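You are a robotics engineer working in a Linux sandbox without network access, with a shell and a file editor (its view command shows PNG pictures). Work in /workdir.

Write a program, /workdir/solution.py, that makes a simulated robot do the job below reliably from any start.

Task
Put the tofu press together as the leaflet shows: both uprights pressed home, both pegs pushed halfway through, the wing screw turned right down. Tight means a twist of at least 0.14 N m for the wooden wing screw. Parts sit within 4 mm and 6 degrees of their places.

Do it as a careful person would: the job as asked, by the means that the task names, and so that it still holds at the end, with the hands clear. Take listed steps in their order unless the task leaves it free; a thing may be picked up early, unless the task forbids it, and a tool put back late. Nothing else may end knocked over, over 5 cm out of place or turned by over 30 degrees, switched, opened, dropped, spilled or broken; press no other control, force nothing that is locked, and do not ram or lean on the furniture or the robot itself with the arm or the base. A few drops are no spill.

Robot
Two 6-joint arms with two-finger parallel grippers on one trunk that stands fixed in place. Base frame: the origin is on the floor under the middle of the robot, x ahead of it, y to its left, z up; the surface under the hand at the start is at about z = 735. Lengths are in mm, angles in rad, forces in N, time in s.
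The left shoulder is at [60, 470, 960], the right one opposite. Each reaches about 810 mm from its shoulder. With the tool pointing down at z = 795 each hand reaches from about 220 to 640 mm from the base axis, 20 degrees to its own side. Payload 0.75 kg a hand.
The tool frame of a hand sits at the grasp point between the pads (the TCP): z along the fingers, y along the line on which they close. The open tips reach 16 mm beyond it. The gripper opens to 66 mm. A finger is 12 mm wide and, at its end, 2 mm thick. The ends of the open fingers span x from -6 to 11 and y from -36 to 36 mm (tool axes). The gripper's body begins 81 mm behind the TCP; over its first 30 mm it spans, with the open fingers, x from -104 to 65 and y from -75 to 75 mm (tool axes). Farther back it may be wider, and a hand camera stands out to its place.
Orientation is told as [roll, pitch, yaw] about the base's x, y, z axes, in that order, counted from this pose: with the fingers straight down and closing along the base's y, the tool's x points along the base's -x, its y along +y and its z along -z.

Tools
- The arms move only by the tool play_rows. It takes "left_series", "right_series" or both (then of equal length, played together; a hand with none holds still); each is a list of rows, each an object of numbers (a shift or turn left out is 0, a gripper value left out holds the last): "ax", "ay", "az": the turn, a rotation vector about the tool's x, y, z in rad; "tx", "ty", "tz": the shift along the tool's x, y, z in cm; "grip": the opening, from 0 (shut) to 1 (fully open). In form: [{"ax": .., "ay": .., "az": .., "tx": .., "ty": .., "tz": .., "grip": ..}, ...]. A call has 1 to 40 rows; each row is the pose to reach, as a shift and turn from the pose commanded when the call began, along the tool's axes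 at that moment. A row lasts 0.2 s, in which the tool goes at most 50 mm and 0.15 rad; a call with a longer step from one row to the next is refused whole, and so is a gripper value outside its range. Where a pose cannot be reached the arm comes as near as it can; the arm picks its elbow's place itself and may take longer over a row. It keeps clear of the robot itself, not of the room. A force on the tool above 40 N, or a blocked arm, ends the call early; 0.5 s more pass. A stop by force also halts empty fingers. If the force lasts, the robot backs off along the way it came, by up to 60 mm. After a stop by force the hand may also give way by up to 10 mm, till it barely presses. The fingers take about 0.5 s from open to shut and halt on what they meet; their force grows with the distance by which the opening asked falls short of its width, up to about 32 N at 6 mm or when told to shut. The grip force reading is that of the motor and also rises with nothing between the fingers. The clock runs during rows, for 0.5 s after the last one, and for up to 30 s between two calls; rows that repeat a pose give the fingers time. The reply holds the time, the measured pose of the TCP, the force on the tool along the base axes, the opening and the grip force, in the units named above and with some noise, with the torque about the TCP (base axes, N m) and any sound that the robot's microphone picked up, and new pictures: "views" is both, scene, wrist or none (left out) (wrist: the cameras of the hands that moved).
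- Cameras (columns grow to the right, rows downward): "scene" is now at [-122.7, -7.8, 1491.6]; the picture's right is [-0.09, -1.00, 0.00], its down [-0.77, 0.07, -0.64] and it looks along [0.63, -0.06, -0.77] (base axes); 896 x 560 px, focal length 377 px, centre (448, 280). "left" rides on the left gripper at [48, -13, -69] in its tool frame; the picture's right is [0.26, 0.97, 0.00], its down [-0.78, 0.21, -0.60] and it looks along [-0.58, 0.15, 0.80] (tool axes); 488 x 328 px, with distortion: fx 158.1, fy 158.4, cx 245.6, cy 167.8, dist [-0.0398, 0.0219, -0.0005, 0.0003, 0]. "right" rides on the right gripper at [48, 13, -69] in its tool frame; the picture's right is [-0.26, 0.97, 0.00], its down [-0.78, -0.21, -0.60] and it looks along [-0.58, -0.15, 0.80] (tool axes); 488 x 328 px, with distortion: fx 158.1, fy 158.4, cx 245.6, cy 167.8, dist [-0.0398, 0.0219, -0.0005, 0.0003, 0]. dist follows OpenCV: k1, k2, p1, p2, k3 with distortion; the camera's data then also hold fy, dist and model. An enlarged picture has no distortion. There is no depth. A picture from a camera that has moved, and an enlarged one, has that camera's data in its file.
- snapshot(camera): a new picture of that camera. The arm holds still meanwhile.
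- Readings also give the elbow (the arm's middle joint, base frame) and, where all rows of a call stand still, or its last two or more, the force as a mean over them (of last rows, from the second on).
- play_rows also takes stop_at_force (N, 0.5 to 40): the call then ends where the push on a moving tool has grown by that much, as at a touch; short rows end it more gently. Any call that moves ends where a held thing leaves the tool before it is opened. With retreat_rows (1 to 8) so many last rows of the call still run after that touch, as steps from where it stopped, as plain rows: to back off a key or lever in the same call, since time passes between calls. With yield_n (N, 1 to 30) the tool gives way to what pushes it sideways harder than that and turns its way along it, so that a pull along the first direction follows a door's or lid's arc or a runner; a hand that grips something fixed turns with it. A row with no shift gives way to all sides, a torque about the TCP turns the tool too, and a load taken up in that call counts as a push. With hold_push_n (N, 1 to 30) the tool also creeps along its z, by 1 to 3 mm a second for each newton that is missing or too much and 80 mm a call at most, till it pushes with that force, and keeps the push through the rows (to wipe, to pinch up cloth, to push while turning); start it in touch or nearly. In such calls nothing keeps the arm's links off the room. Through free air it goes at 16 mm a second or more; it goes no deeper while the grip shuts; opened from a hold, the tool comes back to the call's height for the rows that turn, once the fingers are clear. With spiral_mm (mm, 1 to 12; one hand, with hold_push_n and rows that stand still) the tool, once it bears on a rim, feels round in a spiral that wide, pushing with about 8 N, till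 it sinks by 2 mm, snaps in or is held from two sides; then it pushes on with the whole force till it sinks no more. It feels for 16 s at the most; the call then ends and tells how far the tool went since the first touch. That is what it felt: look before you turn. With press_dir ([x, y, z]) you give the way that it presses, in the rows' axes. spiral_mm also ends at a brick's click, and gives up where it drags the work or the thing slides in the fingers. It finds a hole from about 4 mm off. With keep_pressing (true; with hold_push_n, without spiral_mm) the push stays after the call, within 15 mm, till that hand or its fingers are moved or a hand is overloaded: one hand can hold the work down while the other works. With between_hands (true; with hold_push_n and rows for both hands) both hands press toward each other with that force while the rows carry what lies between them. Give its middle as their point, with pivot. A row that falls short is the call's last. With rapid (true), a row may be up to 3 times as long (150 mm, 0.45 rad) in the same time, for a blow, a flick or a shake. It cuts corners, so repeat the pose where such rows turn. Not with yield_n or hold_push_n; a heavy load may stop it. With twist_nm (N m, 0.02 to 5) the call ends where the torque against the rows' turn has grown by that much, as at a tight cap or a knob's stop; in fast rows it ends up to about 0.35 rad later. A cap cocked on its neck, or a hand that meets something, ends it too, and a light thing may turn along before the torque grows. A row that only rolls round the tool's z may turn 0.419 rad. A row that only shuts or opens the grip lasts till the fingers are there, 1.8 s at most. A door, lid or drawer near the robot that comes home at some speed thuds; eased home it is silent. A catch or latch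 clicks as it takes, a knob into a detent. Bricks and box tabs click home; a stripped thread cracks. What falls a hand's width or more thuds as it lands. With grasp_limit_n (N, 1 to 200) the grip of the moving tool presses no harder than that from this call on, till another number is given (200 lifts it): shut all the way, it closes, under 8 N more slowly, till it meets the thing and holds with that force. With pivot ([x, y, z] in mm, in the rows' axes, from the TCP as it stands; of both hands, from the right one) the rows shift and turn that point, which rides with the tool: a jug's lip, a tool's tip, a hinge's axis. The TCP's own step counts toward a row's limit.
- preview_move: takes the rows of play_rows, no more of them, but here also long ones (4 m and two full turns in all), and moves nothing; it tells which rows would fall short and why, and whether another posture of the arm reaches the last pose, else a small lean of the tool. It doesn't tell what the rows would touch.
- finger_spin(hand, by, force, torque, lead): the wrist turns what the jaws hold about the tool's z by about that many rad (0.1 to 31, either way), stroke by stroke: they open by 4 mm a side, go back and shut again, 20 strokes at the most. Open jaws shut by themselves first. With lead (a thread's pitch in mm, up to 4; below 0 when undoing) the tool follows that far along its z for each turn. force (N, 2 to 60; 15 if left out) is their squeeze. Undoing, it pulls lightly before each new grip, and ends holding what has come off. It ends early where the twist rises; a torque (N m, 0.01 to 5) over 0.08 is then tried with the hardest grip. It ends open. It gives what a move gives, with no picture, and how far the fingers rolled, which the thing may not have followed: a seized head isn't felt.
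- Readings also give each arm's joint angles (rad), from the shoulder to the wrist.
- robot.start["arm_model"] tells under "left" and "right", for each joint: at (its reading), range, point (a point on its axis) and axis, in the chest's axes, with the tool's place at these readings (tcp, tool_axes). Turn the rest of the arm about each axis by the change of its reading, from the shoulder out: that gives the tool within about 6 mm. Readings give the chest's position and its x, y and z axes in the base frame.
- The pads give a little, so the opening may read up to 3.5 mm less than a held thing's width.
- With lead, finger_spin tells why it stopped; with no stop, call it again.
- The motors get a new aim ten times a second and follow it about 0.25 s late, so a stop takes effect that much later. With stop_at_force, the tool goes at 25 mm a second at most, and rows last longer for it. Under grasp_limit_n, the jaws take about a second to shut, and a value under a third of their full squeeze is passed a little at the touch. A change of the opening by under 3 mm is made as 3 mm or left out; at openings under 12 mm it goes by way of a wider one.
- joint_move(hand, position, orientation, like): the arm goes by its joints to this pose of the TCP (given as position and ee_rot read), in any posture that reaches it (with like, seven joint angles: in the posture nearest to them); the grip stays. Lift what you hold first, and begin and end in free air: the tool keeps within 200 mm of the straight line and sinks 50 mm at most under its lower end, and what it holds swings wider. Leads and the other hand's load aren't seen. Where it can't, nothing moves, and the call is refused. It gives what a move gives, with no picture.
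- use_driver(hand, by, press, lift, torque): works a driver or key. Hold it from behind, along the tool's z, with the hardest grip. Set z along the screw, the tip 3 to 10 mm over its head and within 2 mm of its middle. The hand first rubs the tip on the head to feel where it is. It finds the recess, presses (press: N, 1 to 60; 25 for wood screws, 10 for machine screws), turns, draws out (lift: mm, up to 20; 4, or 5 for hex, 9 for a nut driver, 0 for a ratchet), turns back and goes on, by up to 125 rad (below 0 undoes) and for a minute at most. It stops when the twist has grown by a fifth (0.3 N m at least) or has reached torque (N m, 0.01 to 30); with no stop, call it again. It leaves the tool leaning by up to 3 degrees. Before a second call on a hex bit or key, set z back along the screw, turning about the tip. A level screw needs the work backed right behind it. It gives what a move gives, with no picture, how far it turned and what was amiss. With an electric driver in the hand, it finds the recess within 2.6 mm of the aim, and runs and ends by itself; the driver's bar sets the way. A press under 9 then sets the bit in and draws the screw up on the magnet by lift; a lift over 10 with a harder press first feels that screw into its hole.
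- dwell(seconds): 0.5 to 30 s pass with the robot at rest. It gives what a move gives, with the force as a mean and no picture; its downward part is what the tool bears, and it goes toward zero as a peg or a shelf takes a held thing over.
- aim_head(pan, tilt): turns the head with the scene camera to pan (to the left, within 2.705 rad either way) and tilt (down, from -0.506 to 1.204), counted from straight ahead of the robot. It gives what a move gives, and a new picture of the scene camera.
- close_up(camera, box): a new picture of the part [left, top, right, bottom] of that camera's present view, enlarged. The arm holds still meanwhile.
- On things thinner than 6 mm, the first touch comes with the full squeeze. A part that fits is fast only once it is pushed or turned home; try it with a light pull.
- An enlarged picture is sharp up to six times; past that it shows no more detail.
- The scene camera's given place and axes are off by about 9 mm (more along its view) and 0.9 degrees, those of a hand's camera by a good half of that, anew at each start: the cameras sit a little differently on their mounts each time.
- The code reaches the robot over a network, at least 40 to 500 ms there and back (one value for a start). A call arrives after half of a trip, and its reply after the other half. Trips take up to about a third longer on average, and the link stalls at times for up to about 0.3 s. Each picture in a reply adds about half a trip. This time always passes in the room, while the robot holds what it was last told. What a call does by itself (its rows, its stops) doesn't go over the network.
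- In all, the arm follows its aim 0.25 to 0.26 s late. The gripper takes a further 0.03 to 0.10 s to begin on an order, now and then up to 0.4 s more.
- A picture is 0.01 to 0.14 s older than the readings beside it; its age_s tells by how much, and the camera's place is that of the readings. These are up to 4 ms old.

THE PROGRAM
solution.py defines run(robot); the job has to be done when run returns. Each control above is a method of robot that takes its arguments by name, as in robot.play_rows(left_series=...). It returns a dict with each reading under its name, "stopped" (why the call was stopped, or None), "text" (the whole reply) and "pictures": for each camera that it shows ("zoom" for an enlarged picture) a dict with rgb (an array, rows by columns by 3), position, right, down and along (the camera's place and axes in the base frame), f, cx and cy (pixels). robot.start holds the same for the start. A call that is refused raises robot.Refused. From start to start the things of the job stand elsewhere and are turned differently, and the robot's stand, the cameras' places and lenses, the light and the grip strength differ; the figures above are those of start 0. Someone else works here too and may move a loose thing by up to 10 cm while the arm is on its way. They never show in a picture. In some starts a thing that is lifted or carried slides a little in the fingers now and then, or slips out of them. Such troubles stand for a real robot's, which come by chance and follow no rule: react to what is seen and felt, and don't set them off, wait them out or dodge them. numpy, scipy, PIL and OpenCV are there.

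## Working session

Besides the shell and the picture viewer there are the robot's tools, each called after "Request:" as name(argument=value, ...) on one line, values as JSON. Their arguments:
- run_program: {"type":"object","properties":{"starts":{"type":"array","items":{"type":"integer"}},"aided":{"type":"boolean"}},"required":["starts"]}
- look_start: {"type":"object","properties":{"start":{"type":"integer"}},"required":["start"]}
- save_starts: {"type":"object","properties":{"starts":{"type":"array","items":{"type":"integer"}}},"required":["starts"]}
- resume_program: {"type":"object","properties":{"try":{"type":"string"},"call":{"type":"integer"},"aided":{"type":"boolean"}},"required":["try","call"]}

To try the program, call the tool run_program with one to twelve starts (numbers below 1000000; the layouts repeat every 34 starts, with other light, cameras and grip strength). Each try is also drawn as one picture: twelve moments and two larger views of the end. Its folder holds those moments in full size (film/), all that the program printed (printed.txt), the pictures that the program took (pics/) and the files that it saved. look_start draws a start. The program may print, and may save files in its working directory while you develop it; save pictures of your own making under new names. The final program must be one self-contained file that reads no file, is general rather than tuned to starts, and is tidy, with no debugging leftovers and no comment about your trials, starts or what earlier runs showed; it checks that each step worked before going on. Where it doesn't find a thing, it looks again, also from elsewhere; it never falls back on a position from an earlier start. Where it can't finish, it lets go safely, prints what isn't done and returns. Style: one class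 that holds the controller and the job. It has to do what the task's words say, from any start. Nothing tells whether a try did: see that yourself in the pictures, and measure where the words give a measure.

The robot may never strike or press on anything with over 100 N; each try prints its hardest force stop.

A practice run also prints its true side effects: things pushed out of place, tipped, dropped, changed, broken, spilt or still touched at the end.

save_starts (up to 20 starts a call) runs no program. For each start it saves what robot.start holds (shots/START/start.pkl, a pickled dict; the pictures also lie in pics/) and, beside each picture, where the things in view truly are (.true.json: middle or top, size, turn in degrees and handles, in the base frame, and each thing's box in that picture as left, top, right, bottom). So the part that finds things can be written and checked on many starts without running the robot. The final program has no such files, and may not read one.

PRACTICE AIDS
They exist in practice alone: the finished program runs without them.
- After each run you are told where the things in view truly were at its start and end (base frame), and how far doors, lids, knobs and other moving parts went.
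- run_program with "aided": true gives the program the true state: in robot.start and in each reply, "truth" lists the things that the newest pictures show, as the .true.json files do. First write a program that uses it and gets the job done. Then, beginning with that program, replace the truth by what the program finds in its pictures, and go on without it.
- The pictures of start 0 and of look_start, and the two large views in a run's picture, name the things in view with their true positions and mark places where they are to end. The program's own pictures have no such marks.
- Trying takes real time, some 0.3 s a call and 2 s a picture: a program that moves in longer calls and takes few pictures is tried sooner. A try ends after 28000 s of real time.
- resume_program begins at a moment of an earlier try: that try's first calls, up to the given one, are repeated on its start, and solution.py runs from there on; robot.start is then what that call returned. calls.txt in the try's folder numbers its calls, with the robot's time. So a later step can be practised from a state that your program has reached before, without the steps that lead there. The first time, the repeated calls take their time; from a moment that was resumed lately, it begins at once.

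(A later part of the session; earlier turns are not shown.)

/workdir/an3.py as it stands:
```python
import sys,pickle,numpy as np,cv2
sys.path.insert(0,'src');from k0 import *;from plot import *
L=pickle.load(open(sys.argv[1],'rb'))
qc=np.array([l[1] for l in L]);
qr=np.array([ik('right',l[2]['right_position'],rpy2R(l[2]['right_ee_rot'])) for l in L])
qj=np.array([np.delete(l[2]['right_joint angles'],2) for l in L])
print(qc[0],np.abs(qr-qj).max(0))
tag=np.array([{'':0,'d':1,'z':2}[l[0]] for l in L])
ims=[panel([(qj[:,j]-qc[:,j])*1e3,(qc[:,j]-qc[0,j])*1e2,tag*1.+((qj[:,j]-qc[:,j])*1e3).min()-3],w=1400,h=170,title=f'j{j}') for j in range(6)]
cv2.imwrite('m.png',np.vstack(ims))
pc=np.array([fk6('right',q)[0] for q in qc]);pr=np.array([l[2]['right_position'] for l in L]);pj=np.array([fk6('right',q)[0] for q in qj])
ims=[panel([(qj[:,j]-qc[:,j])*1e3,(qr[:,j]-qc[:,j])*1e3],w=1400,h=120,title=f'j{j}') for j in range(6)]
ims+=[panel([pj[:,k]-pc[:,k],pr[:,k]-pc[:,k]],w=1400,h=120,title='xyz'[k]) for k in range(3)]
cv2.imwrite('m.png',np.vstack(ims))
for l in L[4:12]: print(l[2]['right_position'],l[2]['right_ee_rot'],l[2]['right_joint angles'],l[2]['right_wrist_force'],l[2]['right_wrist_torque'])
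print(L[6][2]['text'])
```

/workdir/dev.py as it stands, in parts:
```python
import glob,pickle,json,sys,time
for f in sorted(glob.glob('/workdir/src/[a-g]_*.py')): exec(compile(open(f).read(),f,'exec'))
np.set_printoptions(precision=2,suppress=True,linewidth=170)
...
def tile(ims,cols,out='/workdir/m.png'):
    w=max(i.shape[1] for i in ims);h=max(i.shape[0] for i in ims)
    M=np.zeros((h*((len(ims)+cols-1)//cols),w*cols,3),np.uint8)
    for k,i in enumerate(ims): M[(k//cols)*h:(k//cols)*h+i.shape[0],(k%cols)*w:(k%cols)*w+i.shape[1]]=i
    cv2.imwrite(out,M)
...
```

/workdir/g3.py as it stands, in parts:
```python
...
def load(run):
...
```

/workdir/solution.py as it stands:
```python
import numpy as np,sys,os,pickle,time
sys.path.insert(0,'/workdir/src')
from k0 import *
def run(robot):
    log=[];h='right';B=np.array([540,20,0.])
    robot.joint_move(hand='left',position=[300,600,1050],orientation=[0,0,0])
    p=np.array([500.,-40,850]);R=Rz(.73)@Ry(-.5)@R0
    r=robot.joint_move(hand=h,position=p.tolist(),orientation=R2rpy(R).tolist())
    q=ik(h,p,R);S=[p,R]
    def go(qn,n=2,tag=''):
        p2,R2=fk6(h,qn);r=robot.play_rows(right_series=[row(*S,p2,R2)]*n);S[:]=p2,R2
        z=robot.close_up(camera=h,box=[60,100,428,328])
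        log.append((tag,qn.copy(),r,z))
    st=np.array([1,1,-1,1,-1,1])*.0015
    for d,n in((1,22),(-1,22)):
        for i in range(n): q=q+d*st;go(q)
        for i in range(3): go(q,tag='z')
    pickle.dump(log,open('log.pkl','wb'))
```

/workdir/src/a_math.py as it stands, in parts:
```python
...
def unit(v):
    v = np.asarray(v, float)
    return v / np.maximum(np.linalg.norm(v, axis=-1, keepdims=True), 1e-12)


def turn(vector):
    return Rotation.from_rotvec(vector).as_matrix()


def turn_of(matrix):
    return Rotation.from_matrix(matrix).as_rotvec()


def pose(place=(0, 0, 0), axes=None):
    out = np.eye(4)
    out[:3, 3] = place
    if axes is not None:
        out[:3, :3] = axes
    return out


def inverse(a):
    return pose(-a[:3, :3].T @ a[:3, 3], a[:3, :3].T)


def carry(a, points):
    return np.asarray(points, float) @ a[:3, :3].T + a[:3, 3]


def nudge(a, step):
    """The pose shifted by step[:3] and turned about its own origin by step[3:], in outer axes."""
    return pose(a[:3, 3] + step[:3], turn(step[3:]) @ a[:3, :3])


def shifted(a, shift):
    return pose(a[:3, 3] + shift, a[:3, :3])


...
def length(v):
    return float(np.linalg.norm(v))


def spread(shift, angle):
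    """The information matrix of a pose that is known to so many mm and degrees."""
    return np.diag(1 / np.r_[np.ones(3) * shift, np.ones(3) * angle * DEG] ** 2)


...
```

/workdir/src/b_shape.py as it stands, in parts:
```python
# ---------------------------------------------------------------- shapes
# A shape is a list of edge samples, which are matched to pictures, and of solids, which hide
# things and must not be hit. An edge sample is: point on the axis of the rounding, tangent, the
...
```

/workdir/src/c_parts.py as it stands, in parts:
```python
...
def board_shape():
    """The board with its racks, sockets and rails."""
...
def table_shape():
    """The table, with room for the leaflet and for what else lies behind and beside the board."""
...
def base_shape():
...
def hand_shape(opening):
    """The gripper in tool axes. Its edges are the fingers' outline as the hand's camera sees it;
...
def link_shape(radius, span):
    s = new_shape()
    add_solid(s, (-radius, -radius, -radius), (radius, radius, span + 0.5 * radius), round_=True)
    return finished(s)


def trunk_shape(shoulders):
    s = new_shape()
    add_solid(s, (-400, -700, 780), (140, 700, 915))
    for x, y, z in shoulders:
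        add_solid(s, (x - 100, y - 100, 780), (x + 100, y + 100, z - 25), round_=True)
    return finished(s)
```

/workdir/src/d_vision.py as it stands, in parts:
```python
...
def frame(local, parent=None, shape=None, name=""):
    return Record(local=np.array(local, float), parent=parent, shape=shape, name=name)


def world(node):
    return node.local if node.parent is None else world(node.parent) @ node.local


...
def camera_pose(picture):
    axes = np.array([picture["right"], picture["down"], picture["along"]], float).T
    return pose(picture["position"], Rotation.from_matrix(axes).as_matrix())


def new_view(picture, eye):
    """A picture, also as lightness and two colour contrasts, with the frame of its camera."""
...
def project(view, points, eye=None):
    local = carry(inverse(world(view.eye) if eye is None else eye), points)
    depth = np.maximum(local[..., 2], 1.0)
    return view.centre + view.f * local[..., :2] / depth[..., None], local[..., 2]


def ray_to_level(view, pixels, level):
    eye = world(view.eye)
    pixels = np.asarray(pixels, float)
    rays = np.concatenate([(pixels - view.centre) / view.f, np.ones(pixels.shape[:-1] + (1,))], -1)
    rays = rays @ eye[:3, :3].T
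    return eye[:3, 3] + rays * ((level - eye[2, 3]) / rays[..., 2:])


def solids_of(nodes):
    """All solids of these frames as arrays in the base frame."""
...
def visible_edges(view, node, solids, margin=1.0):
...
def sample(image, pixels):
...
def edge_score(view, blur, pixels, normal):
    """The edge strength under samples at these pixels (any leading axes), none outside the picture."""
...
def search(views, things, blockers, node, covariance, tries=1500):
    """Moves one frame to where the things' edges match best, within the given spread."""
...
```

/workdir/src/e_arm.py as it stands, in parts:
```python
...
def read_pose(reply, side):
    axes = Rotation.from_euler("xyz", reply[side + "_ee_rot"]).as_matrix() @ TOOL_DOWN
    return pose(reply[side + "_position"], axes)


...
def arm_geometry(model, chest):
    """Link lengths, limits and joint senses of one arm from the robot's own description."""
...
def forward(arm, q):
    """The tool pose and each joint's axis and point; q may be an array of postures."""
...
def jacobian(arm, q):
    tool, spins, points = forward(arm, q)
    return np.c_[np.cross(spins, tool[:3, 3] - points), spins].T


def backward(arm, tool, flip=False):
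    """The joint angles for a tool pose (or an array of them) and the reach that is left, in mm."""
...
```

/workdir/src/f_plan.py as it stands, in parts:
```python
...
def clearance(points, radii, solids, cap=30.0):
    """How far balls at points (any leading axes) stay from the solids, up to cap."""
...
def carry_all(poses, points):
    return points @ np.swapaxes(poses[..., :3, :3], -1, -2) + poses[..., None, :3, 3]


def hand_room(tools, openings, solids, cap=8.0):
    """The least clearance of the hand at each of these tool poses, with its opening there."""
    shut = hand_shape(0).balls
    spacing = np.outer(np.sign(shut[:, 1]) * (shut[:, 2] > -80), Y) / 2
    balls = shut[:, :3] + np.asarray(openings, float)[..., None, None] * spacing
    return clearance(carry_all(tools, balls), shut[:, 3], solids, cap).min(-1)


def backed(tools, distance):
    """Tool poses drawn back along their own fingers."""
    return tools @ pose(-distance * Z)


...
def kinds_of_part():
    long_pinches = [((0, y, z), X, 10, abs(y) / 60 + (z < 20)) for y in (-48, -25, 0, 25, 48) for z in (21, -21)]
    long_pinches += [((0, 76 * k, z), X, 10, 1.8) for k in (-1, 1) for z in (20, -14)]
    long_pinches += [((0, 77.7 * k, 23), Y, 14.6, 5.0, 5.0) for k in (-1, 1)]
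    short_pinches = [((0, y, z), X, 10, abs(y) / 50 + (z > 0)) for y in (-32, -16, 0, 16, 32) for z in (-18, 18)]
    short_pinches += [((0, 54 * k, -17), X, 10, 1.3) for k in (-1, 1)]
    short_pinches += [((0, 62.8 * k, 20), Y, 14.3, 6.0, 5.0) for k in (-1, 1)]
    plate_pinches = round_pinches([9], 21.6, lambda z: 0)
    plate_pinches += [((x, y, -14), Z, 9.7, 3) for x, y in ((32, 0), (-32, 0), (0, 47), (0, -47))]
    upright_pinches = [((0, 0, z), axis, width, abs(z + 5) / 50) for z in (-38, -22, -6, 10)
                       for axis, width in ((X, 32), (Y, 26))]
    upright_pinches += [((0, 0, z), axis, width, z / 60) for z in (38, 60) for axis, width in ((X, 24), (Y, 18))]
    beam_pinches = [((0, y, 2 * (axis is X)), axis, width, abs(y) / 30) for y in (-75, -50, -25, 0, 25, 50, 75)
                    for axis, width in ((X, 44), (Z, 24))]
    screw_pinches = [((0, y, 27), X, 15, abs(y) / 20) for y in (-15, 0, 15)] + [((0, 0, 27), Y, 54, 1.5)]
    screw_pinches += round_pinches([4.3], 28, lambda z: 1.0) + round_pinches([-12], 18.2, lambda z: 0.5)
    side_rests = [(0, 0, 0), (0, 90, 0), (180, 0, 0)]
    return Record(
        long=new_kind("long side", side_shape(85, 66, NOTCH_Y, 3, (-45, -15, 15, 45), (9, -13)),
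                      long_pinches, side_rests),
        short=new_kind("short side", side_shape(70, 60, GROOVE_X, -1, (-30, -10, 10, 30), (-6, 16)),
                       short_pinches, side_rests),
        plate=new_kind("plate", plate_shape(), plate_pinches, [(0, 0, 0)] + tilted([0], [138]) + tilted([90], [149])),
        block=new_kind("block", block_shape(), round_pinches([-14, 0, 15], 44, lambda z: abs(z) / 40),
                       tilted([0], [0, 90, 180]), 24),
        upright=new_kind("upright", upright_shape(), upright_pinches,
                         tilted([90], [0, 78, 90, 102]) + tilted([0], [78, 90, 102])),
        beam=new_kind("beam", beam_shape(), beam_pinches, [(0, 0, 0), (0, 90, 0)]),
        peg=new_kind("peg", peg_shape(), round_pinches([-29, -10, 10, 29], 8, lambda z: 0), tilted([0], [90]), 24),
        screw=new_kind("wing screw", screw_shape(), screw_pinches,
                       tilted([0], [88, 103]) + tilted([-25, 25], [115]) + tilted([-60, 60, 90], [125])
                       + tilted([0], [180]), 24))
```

```bash
cd /workdir; python3 - <<'E'
s=open('src/f_plan.py').read()
s=s.replace("[((0, 77.7 * k, 23), Y, 14.6, 5.0, 5.0) for k in (-1, 1)]","[((x, 77.7 * k, 27), Y, 14.6, 5.0, 4.0) for k in (-1, 1) for x in (-4, 4)]")
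s=s.replace("[((0, 62.8 * k, 20), Y, 14.3, 6.0, 5.0) for k in (-1, 1)]","[((x, 62.8 * k, 22), Y, 14.3, 6.0, 4.0) for k in (-1, 1) for x in (-4, 4)]")
open('src/f_plan.py','w').write(s)
E
cat > src/g_find.py <<'E'


# ---------------------------------------------------------------- finding loose things

def silhouette(view, nodes, grow=0):
    mask = np.zeros(view.rgb.shape[:2], np.uint8)
    for node in nodes:
        for hull in node.shape.hulls:
            pixels, depth = project(view, carry(world(node), hull))
            if depth.min() > 20:
                outline = cv2.convexHull(np.round(pixels * 8).astype(np.int32))
                cv2.fillConvexPoly(mask, outline, 1, shift=3)
    if grow:
        mask = cv2.dilate(mask, np.ones((2 * grow + 1,) * 2, np.uint8))
    return mask > 0


def sweep(view, shape, turns, places, wood, known):
    """Scores a shape in each turn at each place: edges under its outline, wood inside it and none
    just outside. Where known things are seen, nothing counts either way."""
    eye, middle = world(view.eye)[:3, 3], places.mean((0, 1))
    pixel = length(eye - middle) / view.f
    sign = np.where(known, 0, 2 * wood - 1).astype(np.float32)
    scores = np.zeros(places.shape[:2])
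    for k, axes in enumerate(turns):
        node = frame(pose(middle, axes), shape=shape)
        e = visible_edges(Record(**{**vars(view), "size": view.size + 4000, "centre": view.centre + 2000}),
                          node, solids_of([node]))
        chosen = np.nonzero(e.weight >= 0.3 * np.median(e.weight))[0]
        chosen = chosen[::1 + len(chosen) // 70]
        pixels = project(view, places[k][:, None] + e.local[chosen] @ axes.T)[0]
        normal, rim = e.normal[chosen], e.rim[chosen]
        step = normal[rim] * max(3.0 / pixel, 2.0)
        inside, outside = sample(sign, pixels[:, rim] - step), sample(sign, pixels[:, rim] + step)
        body = shape.skin[::1 + len(shape.skin) // 30] * 0.85
        filling = sample(sign, project(view, places[k][:, None] + body @ axes.T)[0])
        scores[k] = (edge_score(view, 3, pixels, normal).mean(1) + 0.4 * (inside - outside).mean(1)
                     + 0.6 * filling.mean(1))
    return scores


def overlap(view, node, wood, known):
    """How well a thing's silhouette and the wood around it agree, from 0 to 1."""
    own = silhouette(view, [node])
    around = silhouette(view, [node], max(3, int(0.16 * np.sqrt(own.sum())))) & ~known
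    is_wood = wood > 0.5
    agreed = (own & around & is_wood).sum()
    return agreed / max((around & (own | is_wood)).sum(), 0.45 * own.sum(), 1)
E
python3 - <<'E'
exec(open('/workdir/dev.py').read())
t=time.time();K=kinds_of_part();print(time.time()-t)
for k in('long','short'):
    v=getattr(K,k);print(k,np.unique(v.widths,return_counts=True))
E
```

```text
1.3718278408050537
long (array([10. , 14.6]), array([442,  44]))
short (array([10. , 14.3]), array([438,  24]))
```

```bash
cd /workdir; cat > src/h_arm.py <<'E'


class Trouble(Exception):
    """A step did not work out; the job may try it again."""


class TofuPress:
    """Finds the parts, plans how to hold and pass them, and builds the press step by step."""

    def __init__(self, robot):
        self.robot = robot
        self.kinds = kinds_of_part()
        self.arms = [self.new_arm(side, robot.start) for side in ("left", "right")]
        self.trunk = frame(pose(), shape=trunk_shape([arm.shoulder for arm in self.arms]))
        self.lenses = {name: Record(f=p["f"], centre=np.array([p["cx"], p["cy"]]),
                                    size=np.array(np.shape(p["rgb"])[1::-1]))
                       for name, p in robot.start["pictures"].items()}
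        self.head = self.base = self.board = self.table = None
        self.parts, self.steps = [], []
        self.take(robot.start)

    # ------------------------------------------------------------ where the arms truly are
    # An arm's error is 6 joint offsets, a shift of its shoulder and a 6-fold local remainder.

    LOCAL_DOUBT = np.diag(np.r_[[0.9] * 3, [0.25 * DEG] * 3] ** 2)

    def new_arm(self, side, start):
        arm = arm_geometry(start["arm_model"][side], start["chest position"])
        arm.side, arm.held, arm.opening = side, None, FULL_OPENING
        arm.q = arm.aim = np.delete(start[side + "_joint angles"], 2)
        arm.bias = np.zeros((2, 6))
        arm.error = np.zeros(15)
        arm.doubt = np.diag(np.r_[np.array([1.2, 1.2, 1.2, 2.2, 2.2, 2.2]) * DEG, 9, 9, 4, np.zeros(6)] ** 2)
        arm.doubt[9:, 9:] = self.LOCAL_DOUBT
        arm.tool = frame(pose(), shape=hand_shape(FULL_OPENING))
        arm.eye = frame(inverse(read_pose(start, side)) @ camera_pose(start["pictures"][side]), arm.tool, name=side)
        arm.links = [frame(pose(), shape=link_shape(48, length(arm.upper))),
                     frame(pose(), shape=link_shape(40, arm.fore))]
        return arm

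    def other(self, arm):
        return self.arms[arm is self.arms[0]]

    def take(self, reply):
        """Brings both arms up to date with the readings of a reply."""
        for arm in self.arms:
            counted = np.delete(reply[arm.side + "_joint angles"], 2)
            weights = np.r_[[1 / 0.1] * 3, [1 / 0.0005] * 3]
            miss = gap(forward(arm, counted)[0], read_pose(reply, arm.side))
            rows = np.vstack([jacobian(arm, counted) * weights[:, None], np.eye(6) / 0.003])
            q = counted + np.linalg.lstsq(rows, np.r_[miss * weights, np.zeros(6)], rcond=None)[0]
            fading = np.r_[np.ones(9), np.ones(6) * np.exp(-length(q - arm.q) / 0.5)]
            arm.error, arm.doubt = arm.error * fading, arm.doubt * np.outer(fading, fading)
            arm.doubt[9:, 9:] += (1 - fading[-1] ** 2) * self.LOCAL_DOUBT
            arm.q, arm.opening = q, float(reply[arm.side + "_finger_gap"])
            arm.force = np.array(reply[arm.side + "_wrist_force"], float)
            arm.torque = np.array(reply[arm.side + "_wrist_torque"], float)
            self.pose_arm(arm)
        return reply

    def pose_arm(self, arm):
        arm.tool.local = self.true_pose(arm, arm.q)
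        arm.tool.shape = hand_shape(round(max(arm.opening, 0.0)))
        _, spins, points = forward(arm, arm.q + arm.error[:6])
        for link, a, b in zip(arm.links, (1, 2), (2, 3)):
            along = unit(points[b] - points[a])
            link.local = pose(points[a] + arm.error[6:9], np.c_[np.cross(spins[1], along), spins[1], along])

    def true_pose(self, arm, q):
        return nudge(shifted(forward(arm, q + arm.error[:6])[0], arm.error[6:9]), arm.error[9:])

    def posture(self, arm, tool, near=None):
        """The readings at which the tool truly has this pose."""
        q = backward(arm, shifted(nudge(tool, -arm.error[9:]), -arm.error[6:9]))[0] - arm.error[:6]
        return q if near is None else near + (q - near + np.pi) % (2 * np.pi) - np.pi

    def error_rows(self, arm):
        return np.c_[jacobian(arm, arm.q + arm.error[:6]), np.eye(6)[:, :3], np.eye(6)]

    def tool_doubt(self, arm):
        rows = self.error_rows(arm)
        return rows @ arm.doubt @ rows.T

    def correct(self, arm, covariance):
        """Takes the tool's pose as a fit has left it into the arm's error."""
        seen, before = arm.tool.local, self.tool_doubt(arm)
        gain = arm.doubt @ self.error_rows(arm).T @ np.linalg.inv(before)
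        for _ in range(3):
            arm.error = arm.error + gain @ gap(self.true_pose(arm, arm.q), seen)
        arm.doubt = arm.doubt - gain @ (before - covariance) @ gain.T
        arm.doubt = (arm.doubt + arm.doubt.T) / 2
        arm.doubt[9:, 9:] += 0.05 * self.LOCAL_DOUBT
        self.pose_arm(arm)

    # ------------------------------------------------------------ moving

    def lag(self, arm, q, sense):
        """How far the joints come to rest from their aim: they sag, and friction holds them back."""
        points = forward(arm, q)[2]
        far = length((points[3] - points[1])[:2]) / 550
        sag = np.array([0, 23 * far, 7, 0, 4, 0]) / 1000
        friction = np.array([1.2, 6 + 9 * far, 7, 3, 2, 3]) / 1000
        return sag - sense * friction + (arm.bias[0] * (1 - sense) + arm.bias[1] * (1 + sense)) / 2

    def play(self, arm, aims, paces, **options):
        """Leads the motors through these aims, each at so many mm a row; tells why it stopped."""
        stations, here = [], arm.aim
        for aim, pace in zip(aims, np.broadcast_to(paces, len(aims))):
            aim = np.clip(aim, arm.limits[:, 0] + 0.02, arm.limits[:, 1] - 0.02)
            line = forward(arm, np.linspace(here, aim, 9))[0]
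            steps = np.array([gap(a, b) for a, b in zip(line, line[1:])])
            longest = 8 * max(np.linalg.norm(steps[:, :3], axis=1).max(),
                              330 * np.linalg.norm(steps[:, 3:], axis=1).max())
            stations += list(np.linspace(here, aim, int(longest / pace) + 2)[1:])
            here = aim
        for first in range(0, len(stations), 40):
            batch = stations[first:first + 40]
            changes = inverse(forward(arm, arm.aim)[0]) @ forward(arm, np.array(batch))[0]
            rows = [dict(zip(("tx", "ty", "tz", "ax", "ay", "az"),
                             np.r_[c[:3, 3] / 10, turn_of(c[:3, :3])].tolist())) for c in changes]
            reply = self.take(self.robot.play_rows(**{arm.side + "_series": rows}, **options))
            arm.aim = batch[-1]
            if reply["stopped"]:
                arm.aim = arm.q - self.lag(arm, arm.q, np.zeros(6))
                return reply["stopped"]
        return None

    def follow(self, arm, postures, pace=25.0, free=True):
        """Takes the joints through these postures, making up for sag and friction. In free air it
        learns from what is left over, and ends with the aims where the joints do not creep."""
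        aims, paces, here, last = [], [], arm.q, None
        for q in postures:
            sense = np.clip((q - here) / 0.002, -1, 1)
            if last is None or np.abs(sense - last)[:3].max() > 0.9:
                aims.append(here - self.lag(arm, here, sense))
                paces.append(45)
            aims.append(q - self.lag(arm, q, sense))
            paces.append(pace)
            here, last = q, sense
        aims += [aims[-1]] * 2 + [here - self.lag(arm, here, last * [1, 0.4, 0.4, 1, 1, 1])] * free
        stopped = self.play(arm, aims, paces + [45] * (2 + free))
        if stopped:
            raise Trouble(f"the {arm.side} arm was stopped: {stopped}")
        if free:
            left = np.clip(arm.q - here, -0.012, 0.012) * [0.5, 0.7, 0.6, 0.3, 0.4, 0.3]
            arm.bias += left * np.clip(np.abs(last) * [0.7 - 0.3 * last, 0.7 + 0.3 * last], 0, 1)
            arm.bias = np.clip(arm.bias, -0.03, 0.03)

    def slide(self, arm, target, pace=8.0, free=True):
        """Moves the tool along a straight line to a pose."""
        step = gap(arm.tool.local, target)
        count = int(max(length(step[:3]) / 12, length(step[3:]) / 0.08)) + 1
        postures = [arm.q]
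        for k in range(count):
            postures.append(self.posture(arm, nudge(arm.tool.local, step * (k + 1) / count), postures[-1]))
        self.follow(arm, postures[1:], pace, free)

    def misplaced(self, arm, target, points):
        """How far points that ride with the tool are from where the target pose has them."""
        return carry(target, points) - carry(arm.tool.local, points)

    def settle(self, arm, target, tolerance=1.0, points=(PAD,), loose=None, tries=6, pace=8.0):
        """Moves to a pose and corrects till the points are there; along loose it is less strict."""
        for _ in range(tries):
            self.slide(arm, target, pace)
            miss = self.misplaced(arm, target, points)
            if loose is not None:
                miss = miss - 0.8 * np.outer(miss @ loose, loose)
            if np.linalg.norm(miss, axis=1).max() < tolerance:
                return True
        return False

    def grip(self, arm, opening, **options):
        row = {"grip": float(np.clip(opening / FULL_OPENING, 0, 1))}
        self.take(self.robot.play_rows(**{arm.side + "_series": [row] * 3}, **options))

    def obstacles(self, arm=None, without=()):
        """The solids that an arm must keep clear of."""
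        nodes = [self.trunk, self.table, self.board, self.base] + self.parts
        if arm is not None:
            nodes += [self.other(arm).tool] + self.other(arm).links
            without = (*without, arm.held)
        return solids_of([n for n in nodes if not any(n is w for w in without)])

    def room_along(self, arm, postures, solids):
        tools = forward(arm, postures + arm.error[:6])[0]
        tools[:, :3, 3] += arm.error[6:9]
        room = hand_room(tools, arm.opening, solids, 40.0)
        if arm.held:
            skin = carry(arm.held.local, arm.held.shape.skin)
            room = np.minimum(room, clearance(carry_all(tools, skin), 0, solids, 40.0).min(1))
        return room, tools[:, :3, 3]

    def travel(self, arm, goal):
        """Goes to a posture by the lowest way that keeps hand and load well clear of everything."""
        solids, best = self.obstacles(arm), None
        lift = np.array([0, -1.0, 0, 0, 0, 0])
        ways = [(0, 0)] + [(a, b) for a in (0.06, 0.14, 0.24, 0.38, 0.55) for b in (0.06, 0.14, 0.24, 0.38, 0.55)]
        for up, down in sorted(ways, key=sum):
            corners = [arm.q, arm.q + up * lift, goal + down * lift, goal]
            line = np.vstack([np.linspace(a, b, int(length(b - a) / 0.03) + 2) for a, b in zip(corners, corners[1:])])
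            room, places = self.room_along(arm, line, solids)
            gone = np.r_[0, np.cumsum(np.linalg.norm(np.diff(places, axis=0), axis=1))]
            wanted = np.minimum(np.minimum(room[0] - 2 + 0.12 * gone, room[-1] - 2 + 0.12 * (gone[-1] - gone)), 28)
            lack = (wanted - room).max()
            if best is None or lack < best[0] - 1:
                best = (lack, corners[1:] if up else [goal], (room - np.minimum(wanted, 2)).min())
            if lack <= 0:
                break
        if best[2] < -3:
            raise Trouble(f"the {arm.side} arm has no free way")
        self.follow(arm, best[1], 22.0 if arm.held else 32.0)

    def rest_pose(self, arm):
        return pose(arm.shoulder + [240, 130 * np.sign(arm.shoulder[1]), 90], TOOL_DOWN)

    def sync(self, arm, tool):
        """Goes to a pose by the joints, after which the motors' aim is known exactly."""
        aim = backward(arm, tool)[0]
        self.take(self.robot.joint_move(
            hand=arm.side, position=tool[:3, 3].tolist(), like=np.insert(aim, 2, 0).tolist(),
            orientation=Rotation.from_matrix(tool[:3, :3] @ TOOL_DOWN).as_euler("xyz").tolist()))
        arm.aim = aim

    def park(self, arm):
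        rest = self.rest_pose(arm)
        if length(arm.q - backward(arm, rest)[0]) > 0.15:
            self.travel(arm, backward(arm, rest)[0])
            self.sync(arm, rest)
E
cat > src/i_see.py <<'E'

    # ------------------------------------------------------------ seeing

    def blockers(self):
        return [self.board, self.base] + self.parts + [n for a in self.arms for n in [a.tool] + a.links]

    def picture(self, eye, points, margin=12.0):
        """An enlarged picture that takes in these points, with so many mm around them."""
        lens = self.lenses[eye.name]
        local = carry(inverse(world(eye)), points)
        depth = np.maximum(local[:, 2:], 25.0)
        pixels, border = lens.centre + lens.f * local[:, :2] / depth, lens.f * margin / depth
        low, high = np.clip((pixels - border).min(0), 0, lens.size), np.clip((pixels + border).max(0), 0, lens.size)
        size = lens.size * np.clip(((high - low) / lens.size).max(), 1 / 6, 0.98)
        corner = np.clip((low + high - size) / 2, 0, lens.size - size)
        reply = self.robot.close_up(camera=eye.name, box=np.r_[corner, corner + size].tolist())
        return new_view(reply["pictures"]["zoom"], eye)

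    def in_kit(self, points):
        return carry(self.base.local, points)

    def new_part(self, kind, place, shift=2.0, angle=2.0):
        part = frame(place, shape=kind.shape, name=kind.name)
        part.kind, part.doubt, part.step = kind, np.linalg.inv(spread(shift, angle)), None
        return part

    def find_kit(self):
        """Finds the base with the board and its racks, and with them the head camera's true pose."""
        picture = self.take(self.robot.aim_head(pan=0.0, tilt=0.85))["pictures"]["scene"]
        given = camera_pose(picture)
        self.head = frame(given, name="scene")
        view = new_view(picture, self.head)
        self.base = frame(pose(), shape=base_shape())
        self.board = frame(pose(), self.base, board_shape())
        self.table = frame(pose(), self.base, table_shape())
        turns = turn(np.arange(-16, 17, 4)[:, None] * DEG * Z)
        spots = np.mgrid[330:720:6, -260:260:6, 0:1].reshape(3, -1).T + (SURFACE - TABLE_TOP) * Z
        tone = view.image[..., 1]
        wood = np.clip((tone - np.percentile(sample(tone, project(view, spots)[0]), 25) - 0.18) / 0.2, 0, 1)
        scores = sweep(view, self.base.shape, turns, np.broadcast_to(spots, (len(turns), *spots.shape)),
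                       wood, np.zeros(wood.shape, bool))
        kinds, flipped = self.kinds, turn(np.pi * X)
        stowed = [(kinds.long, pose((x, 300, 9))) for x in (30, 85)]
        stowed += [(kinds.short, pose((x, 300, 6), flipped)) for x in (-30, -85)]
        stowed += [(kinds.peg, pose((-155, y, -10), turn(np.pi / 2 * Y))) for y in (-200, -255)]
        self.parts = [self.new_part(kind, place, 1.5, 1.0) for kind, place in stowed]
        for part in self.parts:
            part.parent = self.base
        things = [self.base, self.board] + self.parts
        for _ in range(4):
            k, i = np.unravel_index(scores.argmax(), scores.shape)
            scores[:, np.linalg.norm(spots - spots[i], axis=1) < 25] = -9
            self.base.local, self.head.local = pose(spots[i], turns[k]), given.copy()
            views = [self.picture(self.head, self.in_kit([(-260, 480 * s, -30), (-260, -40 * s, -30), (110, 0, 40)]))
                     for s in (1, -1)]
            level = np.diag([10, 10, 0.01, 1e-5, 1e-5, 3 * DEG]) ** 2
            search(views, things, things, self.base, level * 0.3)
            search(views, things, things, self.head, np.linalg.inv(spread(3, 0.3)))
            beliefs = [(self.base, self.base.local.copy(), np.linalg.inv(level * 4)), (self.head, given, spread(8, 0.8))]
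            if fit(views, things, things, beliefs, (9, 6, 4, 2.5, 1.5)).share(*things) > 0.55:
                break
        else:
            raise Trouble("the press's base was not found")
        views += [self.picture(self.head, self.in_kit([(-85, -135, -24), (-85, 135, -24), (85, 0, 0)]))]
        fit(views, things, things, beliefs, (2.5, 1.5, 1, 1))
        for part in self.parts:
            part.local, part.parent = world(part), None
        self.head.home = self.head.local.copy()
        return views[:2]

    def survey(self):
        return [self.picture(self.head, self.in_kit([(-260, 480 * s, -30), (-260, -40 * s, -30), (110, 0, 40)]))
                for s in (1, -1)]

    def wood_in(self, view):
        """Where a head picture is wood-coloured, and where that tells nothing."""
        spots = self.in_kit(np.mgrid[-210:110:20, -440:440:20, 0:1].reshape(3, -1).T + BOARD_TOP * Z)
        tone = view.image[..., 1]
        pixels = project(view, spots)[0]
        pixels = pixels[((pixels > 0) & (pixels < view.size)).all(1)]
        plain = np.percentile(sample(tone, pixels), 25) if len(pixels) > 8 else np.percentile(tone, 10)
        wood = np.clip((tone - plain - 0.2) / 0.16, 0, 1)
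        grid = np.mgrid[0:view.size[1], 0:view.size[0]][::-1].transpose(1, 2, 0)
        on_table = carry(inverse(self.base.local), ray_to_level(view, grid, SURFACE))
        return wood, (on_table[..., 0] < -252) | (on_table[..., 0] > 165) | (np.abs(on_table[..., 1]) > 580)

    def lay_down(self, part):
        """Slides a part along the head camera's line of sight till it rests on what lies below."""
        ray = unit(part.local[:3, 3] - self.head.local[:3, 3])
        places = np.array([shifted(part.local, ray * s) for s in np.arange(-50, 30, 0.5)])
        points = np.vstack([part.shape.skin, part.shape.edges[::3, :3]])
        points = carry_all(places, points)
        room = clearance(points, 0, solids_of([self.table, self.board, self.base]), 5.0)
        room[carry(inverse(self.base.local), points)[..., 0] < -255] = 5
        touching = np.nonzero(room.min(1) < -0.5)[0]
        if len(touching):
            part.local = places[touching[0]]

    def judge(self, part, view, wood, known, reaches):
        """Fits a guess at a loose part to a head picture and tells how well it matches."""
        blockers = self.blockers() + [part]
        for spans in (reaches, reaches[-2:]):
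            self.lay_down(part)
            belief = spread(np.array([6, 6, 1.5]), np.array([5, 5, 10]))
            result = fit([view], [part], blockers, [(part, part.local.copy(), belief)], spans)
        part.doubt = result.covariance + np.linalg.inv(spread(0.7, 1.2))
        ray = np.r_[unit(part.local[:3, 3] - self.head.local[:3, 3]), 0, 0, 0]
        part.doubt += 3.0 ** 2 * np.outer(ray, ray)
        return result.share(part) * overlap(view, part, wood, known)

    def find(self, kind, views, floor=BOARD_TOP):
        """Finds a loose part of this kind among the wood in the pictures that is not yet explained."""
        guesses = []
        for view in views:
            wood, vague = self.wood_in(view)
            known = vague | silhouette(view, [n for n in self.blockers() if n is not self.board], 2)
            spare = cv2.erode(((wood > 0.5) & ~known).astype(np.uint8), np.ones((3, 3), np.uint8))
            pixels = np.argwhere(spare[::3, ::3])[:, ::-1] * 3.0
            pixels = pixels[::1 + len(pixels) // 1800]
            if not len(pixels):
                continue
            turns = np.array([turn(a * Z) @ rest for rest in kind.rests for a in
                              (np.arange(40) * np.pi / 20 if abs(rest[2, 2]) < 0.99 or len(kind.twins) == 2 else [0])
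                              if abs(rest[2, 2]) < 0.99 or a < 3.1])
            level = self.base.local[2, 3] + floor
            places = np.array([ray_to_level(view, pixels, level - (kind.shape.skin @ axes[2]).min()) for axes in turns])
            scores = sweep(view, kind.shape, turns, places, wood, known)
            for _ in range(6):
                k, i = np.unravel_index(scores.argmax(), scores.shape)
                alike = np.einsum("nij,ij->n", turns, turns[k]) > 2.75
                scores[np.outer(alike, np.linalg.norm(pixels - pixels[i], axis=1) < 14)] = -9
                part = self.new_part(kind, pose(places[k, i], turns[k]))
                guesses.append((self.judge(part, view, wood, known, (7, 4, 2.5, 2)), part))
        guesses.sort(key=lambda guess: -guess[0])
        if not guesses or guesses[0][0] < 0.25:
            return None
        first = guesses[0][1]
        view = self.picture(self.head, carry(first.local, kind.shape.skin), 25)
        wood, vague = self.wood_in(view)
        known = vague | silhouette(view, [n for n in self.blockers() if n is not self.board], 3)
        near = [part for _, part in guesses if length(part.local[:3, 3] - first.local[:3, 3]) < 25][:4]
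        near += [self.new_part(kind, first.local @ pose(axes=turn(v))) for v in self.look_alikes(kind)]
        merits = [self.judge(part, view, wood, known, (5, 3, 1.5, 1)) for part in near]
        best = near[int(np.argmax(merits))]
        best.merit = max(merits)
        return best if best.merit > 0.3 else None

    def look_alikes(self, kind):
        """Turns under which a part has much the same outline."""
        if kind is self.kinds.upright:
            return [np.pi * X, np.pi / 2 * Z, np.pi * unit(X + Y)]
        if kind is self.kinds.screw:
            return [a * DEG * Z for a in (-60, -30, 30, 60, 90)]
        return [np.pi * X] if kind is self.kinds.block else []

    def find_parts(self, views):
        for kind in (self.kinds.beam, self.kinds.plate, self.kinds.upright, self.kinds.upright,
                     self.kinds.block, self.kinds.screw):
            part = self.find(kind, views)
            if part:
                self.parts.append(part)

    def find_fingers(self, arm, views):
        """Finds where the hand's camera truly sits from the outline of the open fingers."""
        given, best = arm.eye.local.copy(), None
        for start in np.array([(0, 0, 0), (5, 5, 5), (-5, 5, -5), (5, -5, -5), (-5, -5, 5)], float):
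            arm.eye.local = shifted(given, start)
            fingers = frame(pose(), arm.tool, hand_shape(FULL_OPENING))
            search(views, [fingers], [], arm.eye, np.linalg.inv(spread(5, 0.1)))
            result = fit(views, [fingers], [], [(arm.eye, given, spread(7, 0.25))], (3, 2, 1.5, 1, 1))
            if best is None or result.share(fingers) > best[0]:
                best = (result.share(fingers), arm.eye.local)
        arm.eye.local = best[1]

    def calibrate(self, arm):
        """Learns an arm's error by looking at the base from a few sides."""
        self.grip(arm, FULL_OPENING)
        views = [self.picture(arm.eye, carry(arm.tool.local, [(0, -45, 16), (0, 45, 16), (0, 0, -25)]))]
        toward = unit((self.base.local[:3, 3] - arm.shoulder) * [1, 1, 0])
        heading = np.arctan2(toward[1], toward[0])
        for k, (back, high, lean, spin) in enumerate(((170, 200, 0, 0), (130, 170, -0.3, 0.9), (130, 170, 0.3, -0.9))):
            axes = turn(heading * Z) @ turn(lean * X) @ turn(-0.25 * Y) @ turn(spin * Z) @ TOOL_DOWN
            target = pose(self.base.local[:3, 3] - back * toward + high * Z, axes)
            while backward(arm, target)[1] < 25:
                target = shifted(target, -10 * toward)
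            self.travel(arm, self.posture(arm, target))
            if k == 0:
                views.append(self.picture(arm.eye, carry(arm.tool.local, [(0, -45, 16), (0, 45, 16), (0, 0, -25)])))
                self.find_fingers(arm, views)
            self.look([arm], [], self.in_kit([(x, y, 0) for x in (-120, 100) for y in (-200, 200)]), head=False)

    def look(self, arms, parts, points, head=True):
        """Fits the hands, what they hold and the given parts to new pictures of these points."""
        views = [self.picture(arm.eye, points) for arm in arms] + ([self.picture(self.head, points)] if head else [])
        for arm in arms:
            if arm.held:
                arm.held.doubt = arm.held.doubt + np.linalg.inv(spread(0.3, 0.3))
        parts = list(parts) + [arm.held for arm in arms if arm.held]
        fixed = [self.base, self.board] + [p for p in self.parts if p.step and not any(p is q for q in parts)]
        things, blockers = fixed + parts, self.blockers()
        nodes = [arm.tool for arm in arms] + parts
        doubts = [self.tool_doubt(arm) for arm in arms] + [part.doubt for part in parts]
        beliefs = [(n, n.local.copy(), np.linalg.inv(d)) for n, d in zip(nodes, doubts)]
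        beliefs.append((self.head, self.head.home, spread(0.5, 0.03)))
        sizes = [np.sqrt(np.diag(d)[:3].max()) + 60 * np.sqrt(np.diag(d)[3:].max()) for d in doubts]
        for node, doubt, size in zip(nodes, doubts, sizes):
            if size > 3.5:
                search(views, things, blockers, node, doubt * 1.5, 4000 if size > 10 else 1500)
        result = fit(views, things, blockers, beliefs, (4, 2.5, 1.5, 1, 1) if max(sizes) > 2 else (2.5, 1.5, 1, 1))
        blocks = [result.covariance[6 * k:6 * k + 6, 6 * k:6 * k + 6] for k in range(len(nodes))]
        for arm, block in zip(arms, blocks):
            self.correct(arm, block)
        for part, block in zip(parts, blocks[len(arms):]):
            part.doubt = block + np.linalg.inv(spread(0.15, 0.1))
        result.views = views
        return result
E
cat > src/j_plan.py <<'E'

    # ------------------------------------------------------------ planning

    HANDOVER_COST = 6.0

    def strain(self, arm, tools):
        """How awkward each run of tool poses (last axis but two) is for an arm; inf if beyond it."""
        tools = np.array(tools)
        tools[..., :3, 3] -= arm.error[6:9]
        q, left = backward(arm, tools)
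        q = q - arm.error[:6]
        room = np.minimum(q - arm.limits[:, 0], arm.limits[:, 1] - q).min(-1)
        cost = (22 / np.maximum(left - 3, 1e-3) + 0.12 / np.maximum(room - 0.08, 1e-5)
                + 0.2 / np.maximum(q[..., 4] - 0.15, 1e-5)).max(-1)
        jump = np.abs(q - q[..., :1, :]).max((-1, -2))
        return np.where((cost < 7) & (jump < 0.9), cost + jump, np.inf)

    def run_costs(self, arm, tools, openings, solids):
        """The cost of each run of tool poses, with the hand's opening at each of them."""
        shape = tools.shape[:-3]
        openings = np.broadcast_to(openings, tools.shape[:-2]).reshape(-1, tools.shape[-3])
        tools = tools.reshape(-1, *tools.shape[-3:])
        costs = self.strain(arm, tools)
        some = np.nonzero(np.isfinite(costs))[0]
        if len(some):
            keys = np.round(np.c_[tools[some, 0, :3].reshape(-1, 12) * 20 + 0.013, openings[some, 0]])
            _, first, back = np.unique(keys.astype(int), axis=0, return_index=True, return_inverse=True)
            room = hand_room(tools[some[first]], openings[some[first]], solids).min(1)[back.ravel()]
            costs[some] += np.where(room > 0.3, 3 / (np.maximum(room, 0.3) + 0.5) - 0.35, np.inf)
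        return costs.reshape(shape)

    def goal(self, step, out=0.0):
        """Where a step's part belongs, going by where its mates truly are, so many mm short of home."""
        home = self.base.local @ step.home
        moves = [carry(world(mate.part) @ inverse(self.base.local @ mate.part.twin), self.in_kit(point))
                 - self.in_kit(point) for mate, point in step.mates]
        if len(moves) == 2:
            span = self.in_kit(step.mates[1][1]) - self.in_kit(step.mates[0][1])
            home = nudge(home, np.r_[0, 0, 0, 0, 0, np.cross(span, moves[1] - moves[0])[2] / (span @ span)])
        way = self.base.local[:3, :3] @ step.way
        move = np.mean(moves, 0) if moves else np.zeros(3)
        return shifted(home, move - (move @ way + out) * way)

    def put_costs(self, arm, part, step, grasps, widths, openings):
        """What it costs to set a part home from each grasp, for each of its like turns."""
        stations = np.array([self.goal(step, out) for out in (step.entry + 22, step.entry / 2, step.last, step.last)])
        tools = stations @ (part.kind.twins @ grasps[:, None])[:, :, None]
        tools[:, :, 3] = backed(tools[:, :, 3], 30)
        spans = np.stack([widths, widths, openings, openings], 1)[:, None]
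        return self.run_costs(arm, tools, spans, self.obstacles(without=[part]))

    def pick_costs(self, arm, part, lean):
        kind = part.kind
        at = world(part) @ kind.grasps @ lean
        tools = np.stack([at, backed(at, 18), backed(at, 40), pose(30 * Z) @ at], 1)
        openings = np.minimum(kind.openings + 30 * length(turn_of(lean[:3, :3])), FULL_OPENING)
        return self.run_costs(arm, tools, openings[:, None], self.obstacles(without=[part]))

    def pair_costs(self, kind, grasp, width, opening, takes):
        """What it costs for the other hand to take each of these grasps while this one holds."""
        ways = np.stack([backed(kind.grasps[takes], d) for d in (0, 20, 45)], 1)
        hands = [frame(grasp, shape=hand_shape(round(span))) for span in (width, opening)]
        hands.append(frame(backed(grasp, 25), shape=hands[1].shape))
        room = hand_room(ways, kind.openings[takes, None], solids_of(hands), 20.0).min(1)
        return np.where(room > 5, 14 / np.maximum(room, 5) - 0.7, np.inf)

    def spread_best(self, kind, costs, count):
        """The cheapest grasps, leaving out those much like a cheaper one."""
        marks = carry_all(kind.grasps, np.array([PAD, (0, 0, -45), (25, 0, 0)])).reshape(len(costs), -1)
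        costs, chosen = costs.copy(), []
        while len(chosen) < count and np.isfinite(costs.min()):
            chosen.append(int(costs.argmin()))
            costs[np.linalg.norm(marks - marks[chosen[-1]], axis=1) < (12 if len(kind.twins) == 2 else 24)] = np.inf
        return np.array(chosen, int)

    def values(self, part, step):
        """For each arm, what it costs to finish the step from each grasp without letting go."""
        kind = part.kind
        return {arm.side: self.put_costs(arm, part, step, kind.grasps, kind.widths, kind.openings).min(1) + kind.costs
                for arm in self.arms}

    def passes(self, kind, grasp, width, opening, theirs, mine):
        """The other hand's grasps, with what it costs to finish by way of each. Where that hand
        cannot finish, it is to hold the part while this one takes it anew."""
        takes = self.spread_best(kind, theirs, 40)
        costs = self.pair_costs(kind, grasp, width, opening, takes) + theirs[takes] if len(takes) else np.zeros(0)
        if not np.isfinite(costs).any():
            takes, costs = self.spread_best(kind, kind.costs, 150), np.full(150, np.inf)
            costs = costs[:len(takes)]
            for last in self.spread_best(kind, mine, 8):
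                onward = self.pair_costs(kind, kind.grasps[last], kind.widths[last], kind.openings[last], takes)
                costs = np.minimum(costs, onward + mine[last] + self.HANDOVER_COST)
            costs = costs + 0.5 * kind.costs[takes] + self.pair_costs(kind, grasp, width, opening, takes)
        return takes, costs + self.HANDOVER_COST

    def plan_pick(self, part, step):
        """The arm, grasp and lean with which the step costs least in all."""
        kind, values, options = part.kind, self.values(part, step), []
        for angle in (0, 12, -12):
            if angle and (kind.widths.min() < 20 or options and min(o.cost for o in options) < 14):
                break
            lean = pose(PAD, turn(angle * DEG * X)) @ pose(-PAD)
            for arm in self.arms:
                picks = self.pick_costs(arm, part, lean) + abs(angle) / 3
                mine, theirs = values[arm.side], values[self.other(arm).side]
                k = int((picks + mine).argmin())
                options.append(Record(arm=arm, index=k, lean=lean, cost=picks[k] + mine[k]))
                for k in self.spread_best(kind, picks + 0.5 * kind.costs, 24):
                    start = picks[k] + 0.5 * kind.costs[k]
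                    if start + self.HANDOVER_COST + min(theirs.min(), 9 + mine.min()) < min(o.cost for o in options):
                        costs = self.passes(kind, kind.grasps[k], kind.widths[k], kind.openings[k], theirs, mine)[1]
                        options.append(Record(arm=arm, index=k, lean=lean, cost=start + costs.min()))
        return min(options, key=lambda option: option.cost)

    def plan_meeting(self, giver, part, step):
        """The other hand's grasp, and a pose of the part at which both arms are at ease."""
        kind, taker, grasp = part.kind, self.other(giver), inverse(part.local)
        values = self.values(part, step)
        takes, costs = self.passes(kind, grasp, part.width, part.opening, values[taker.side], values[giver.side])
        chance = np.random.default_rng(1)
        places = np.tile(np.eye(4), (5000, 1, 1))
        places[:, :3, :3] = Rotation.from_quat(chance.standard_normal((5000, 4))).as_matrix()
        places[:, :3, 3] = chance.uniform((280, -90, SURFACE + 110), (460, 90, SURFACE + 240), (5000, 3))
        gives = np.stack([places @ grasp, backed(places @ grasp, 45)], 1)
        ease = self.strain(giver, gives) + (places[:, 2, 3] - SURFACE - 110) / 80
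        places, gives, ease = (v[np.isfinite(ease)] for v in (places, gives, ease))
        solids, best = self.obstacles(without=[part]), None
        for k in np.argsort(costs)[:5]:
            if not np.isfinite(costs[k]):
                break
            tools = np.stack([backed(places @ kind.grasps[takes[k]], d) for d in (0, 45, 80)], 1)
            total = costs[k] + 0.6 * (ease + self.strain(taker, tools))
            some = np.argsort(total)[:250]
            room = np.minimum(hand_room(np.concatenate([tools[some], gives[some]], 1), 50.0, solids).min(1) + 22,
                              clearance(carry_all(places[some], kind.shape.skin), 0, solids).min(1))
            wide = hand_room(np.concatenate([tools[some], gives[some]], 1), 50.0, solids, 30.0).min(1)
            total = np.where((room >= 29) & (wide >= 25), total[some], np.inf)
            if np.isfinite(total.min()) and (best is None or total.min() < best.cost):
                best = Record(cost=total.min(), index=takes[k], place=places[some[total.argmin()]])
        if best is None:
            raise Trouble(f"there is no way to pass the {kind.name} to the other hand")
        return best

    def lay_out_steps(self):
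        """The leaflet's steps. Home is the part's pose in kit axes and way the way it goes in; it
        meets its mates entry mm short of home, and is let go of last mm short."""
        kinds = self.kinds

        def step(name, kind, place, entry, axes=None, way=-Z, mates=(), last=0.0):
            self.steps.append(Record(name=name, kind=kind, home=pose(place, axes), entry=entry, way=way,
                                     mates=mates, last=last, part=None))
            return self.steps[-1]

        longs = [step(name + " long side", kinds.long, (k * GROOVE_X, 0, 27), 6)
                 for name, k in (("far", 1), ("near", -1))]
        sides = (("left", 1), ("right", -1))
        for name, k in sides:
            step(name + " short side", kinds.short, (0, k * NOTCH_Y, 30), 60, turn(np.pi * unit(X + Y)),
                 mates=[(side, (side.home[0, 3], k * NOTCH_Y, 45)) for side in longs])
        plate = step("plate", kinds.plate, (0, 0, 19), 60)
        step("block", kinds.block, (0, 0, 37.7), 50, mates=[(plate, (0, 0, 30))])
        posts = [step(name + " upright", kinds.upright, (0, k * POST_Y, 50.5), 20.5) for name, k in sides]
        beam = step("beam", kinds.beam, (0, 0, 85.5), 48, mates=[(post, post.home[:3, 3] + 65 * Z) for post in posts])
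        for (name, k), post in zip(sides, posts):
            step(name + " peg", kinds.peg, (0, k * POST_Y, 102.7), 52, turn(np.pi / 2 * Y), X,
                 [(post, (0, k * POST_Y, 102.7))])
        step("wing screw", kinds.screw, (0, 0, 98.3), 34.7, mates=[(beam, (0, 0, 97))], last=18.0)
E
cat > build.py <<'E'
import glob,sys
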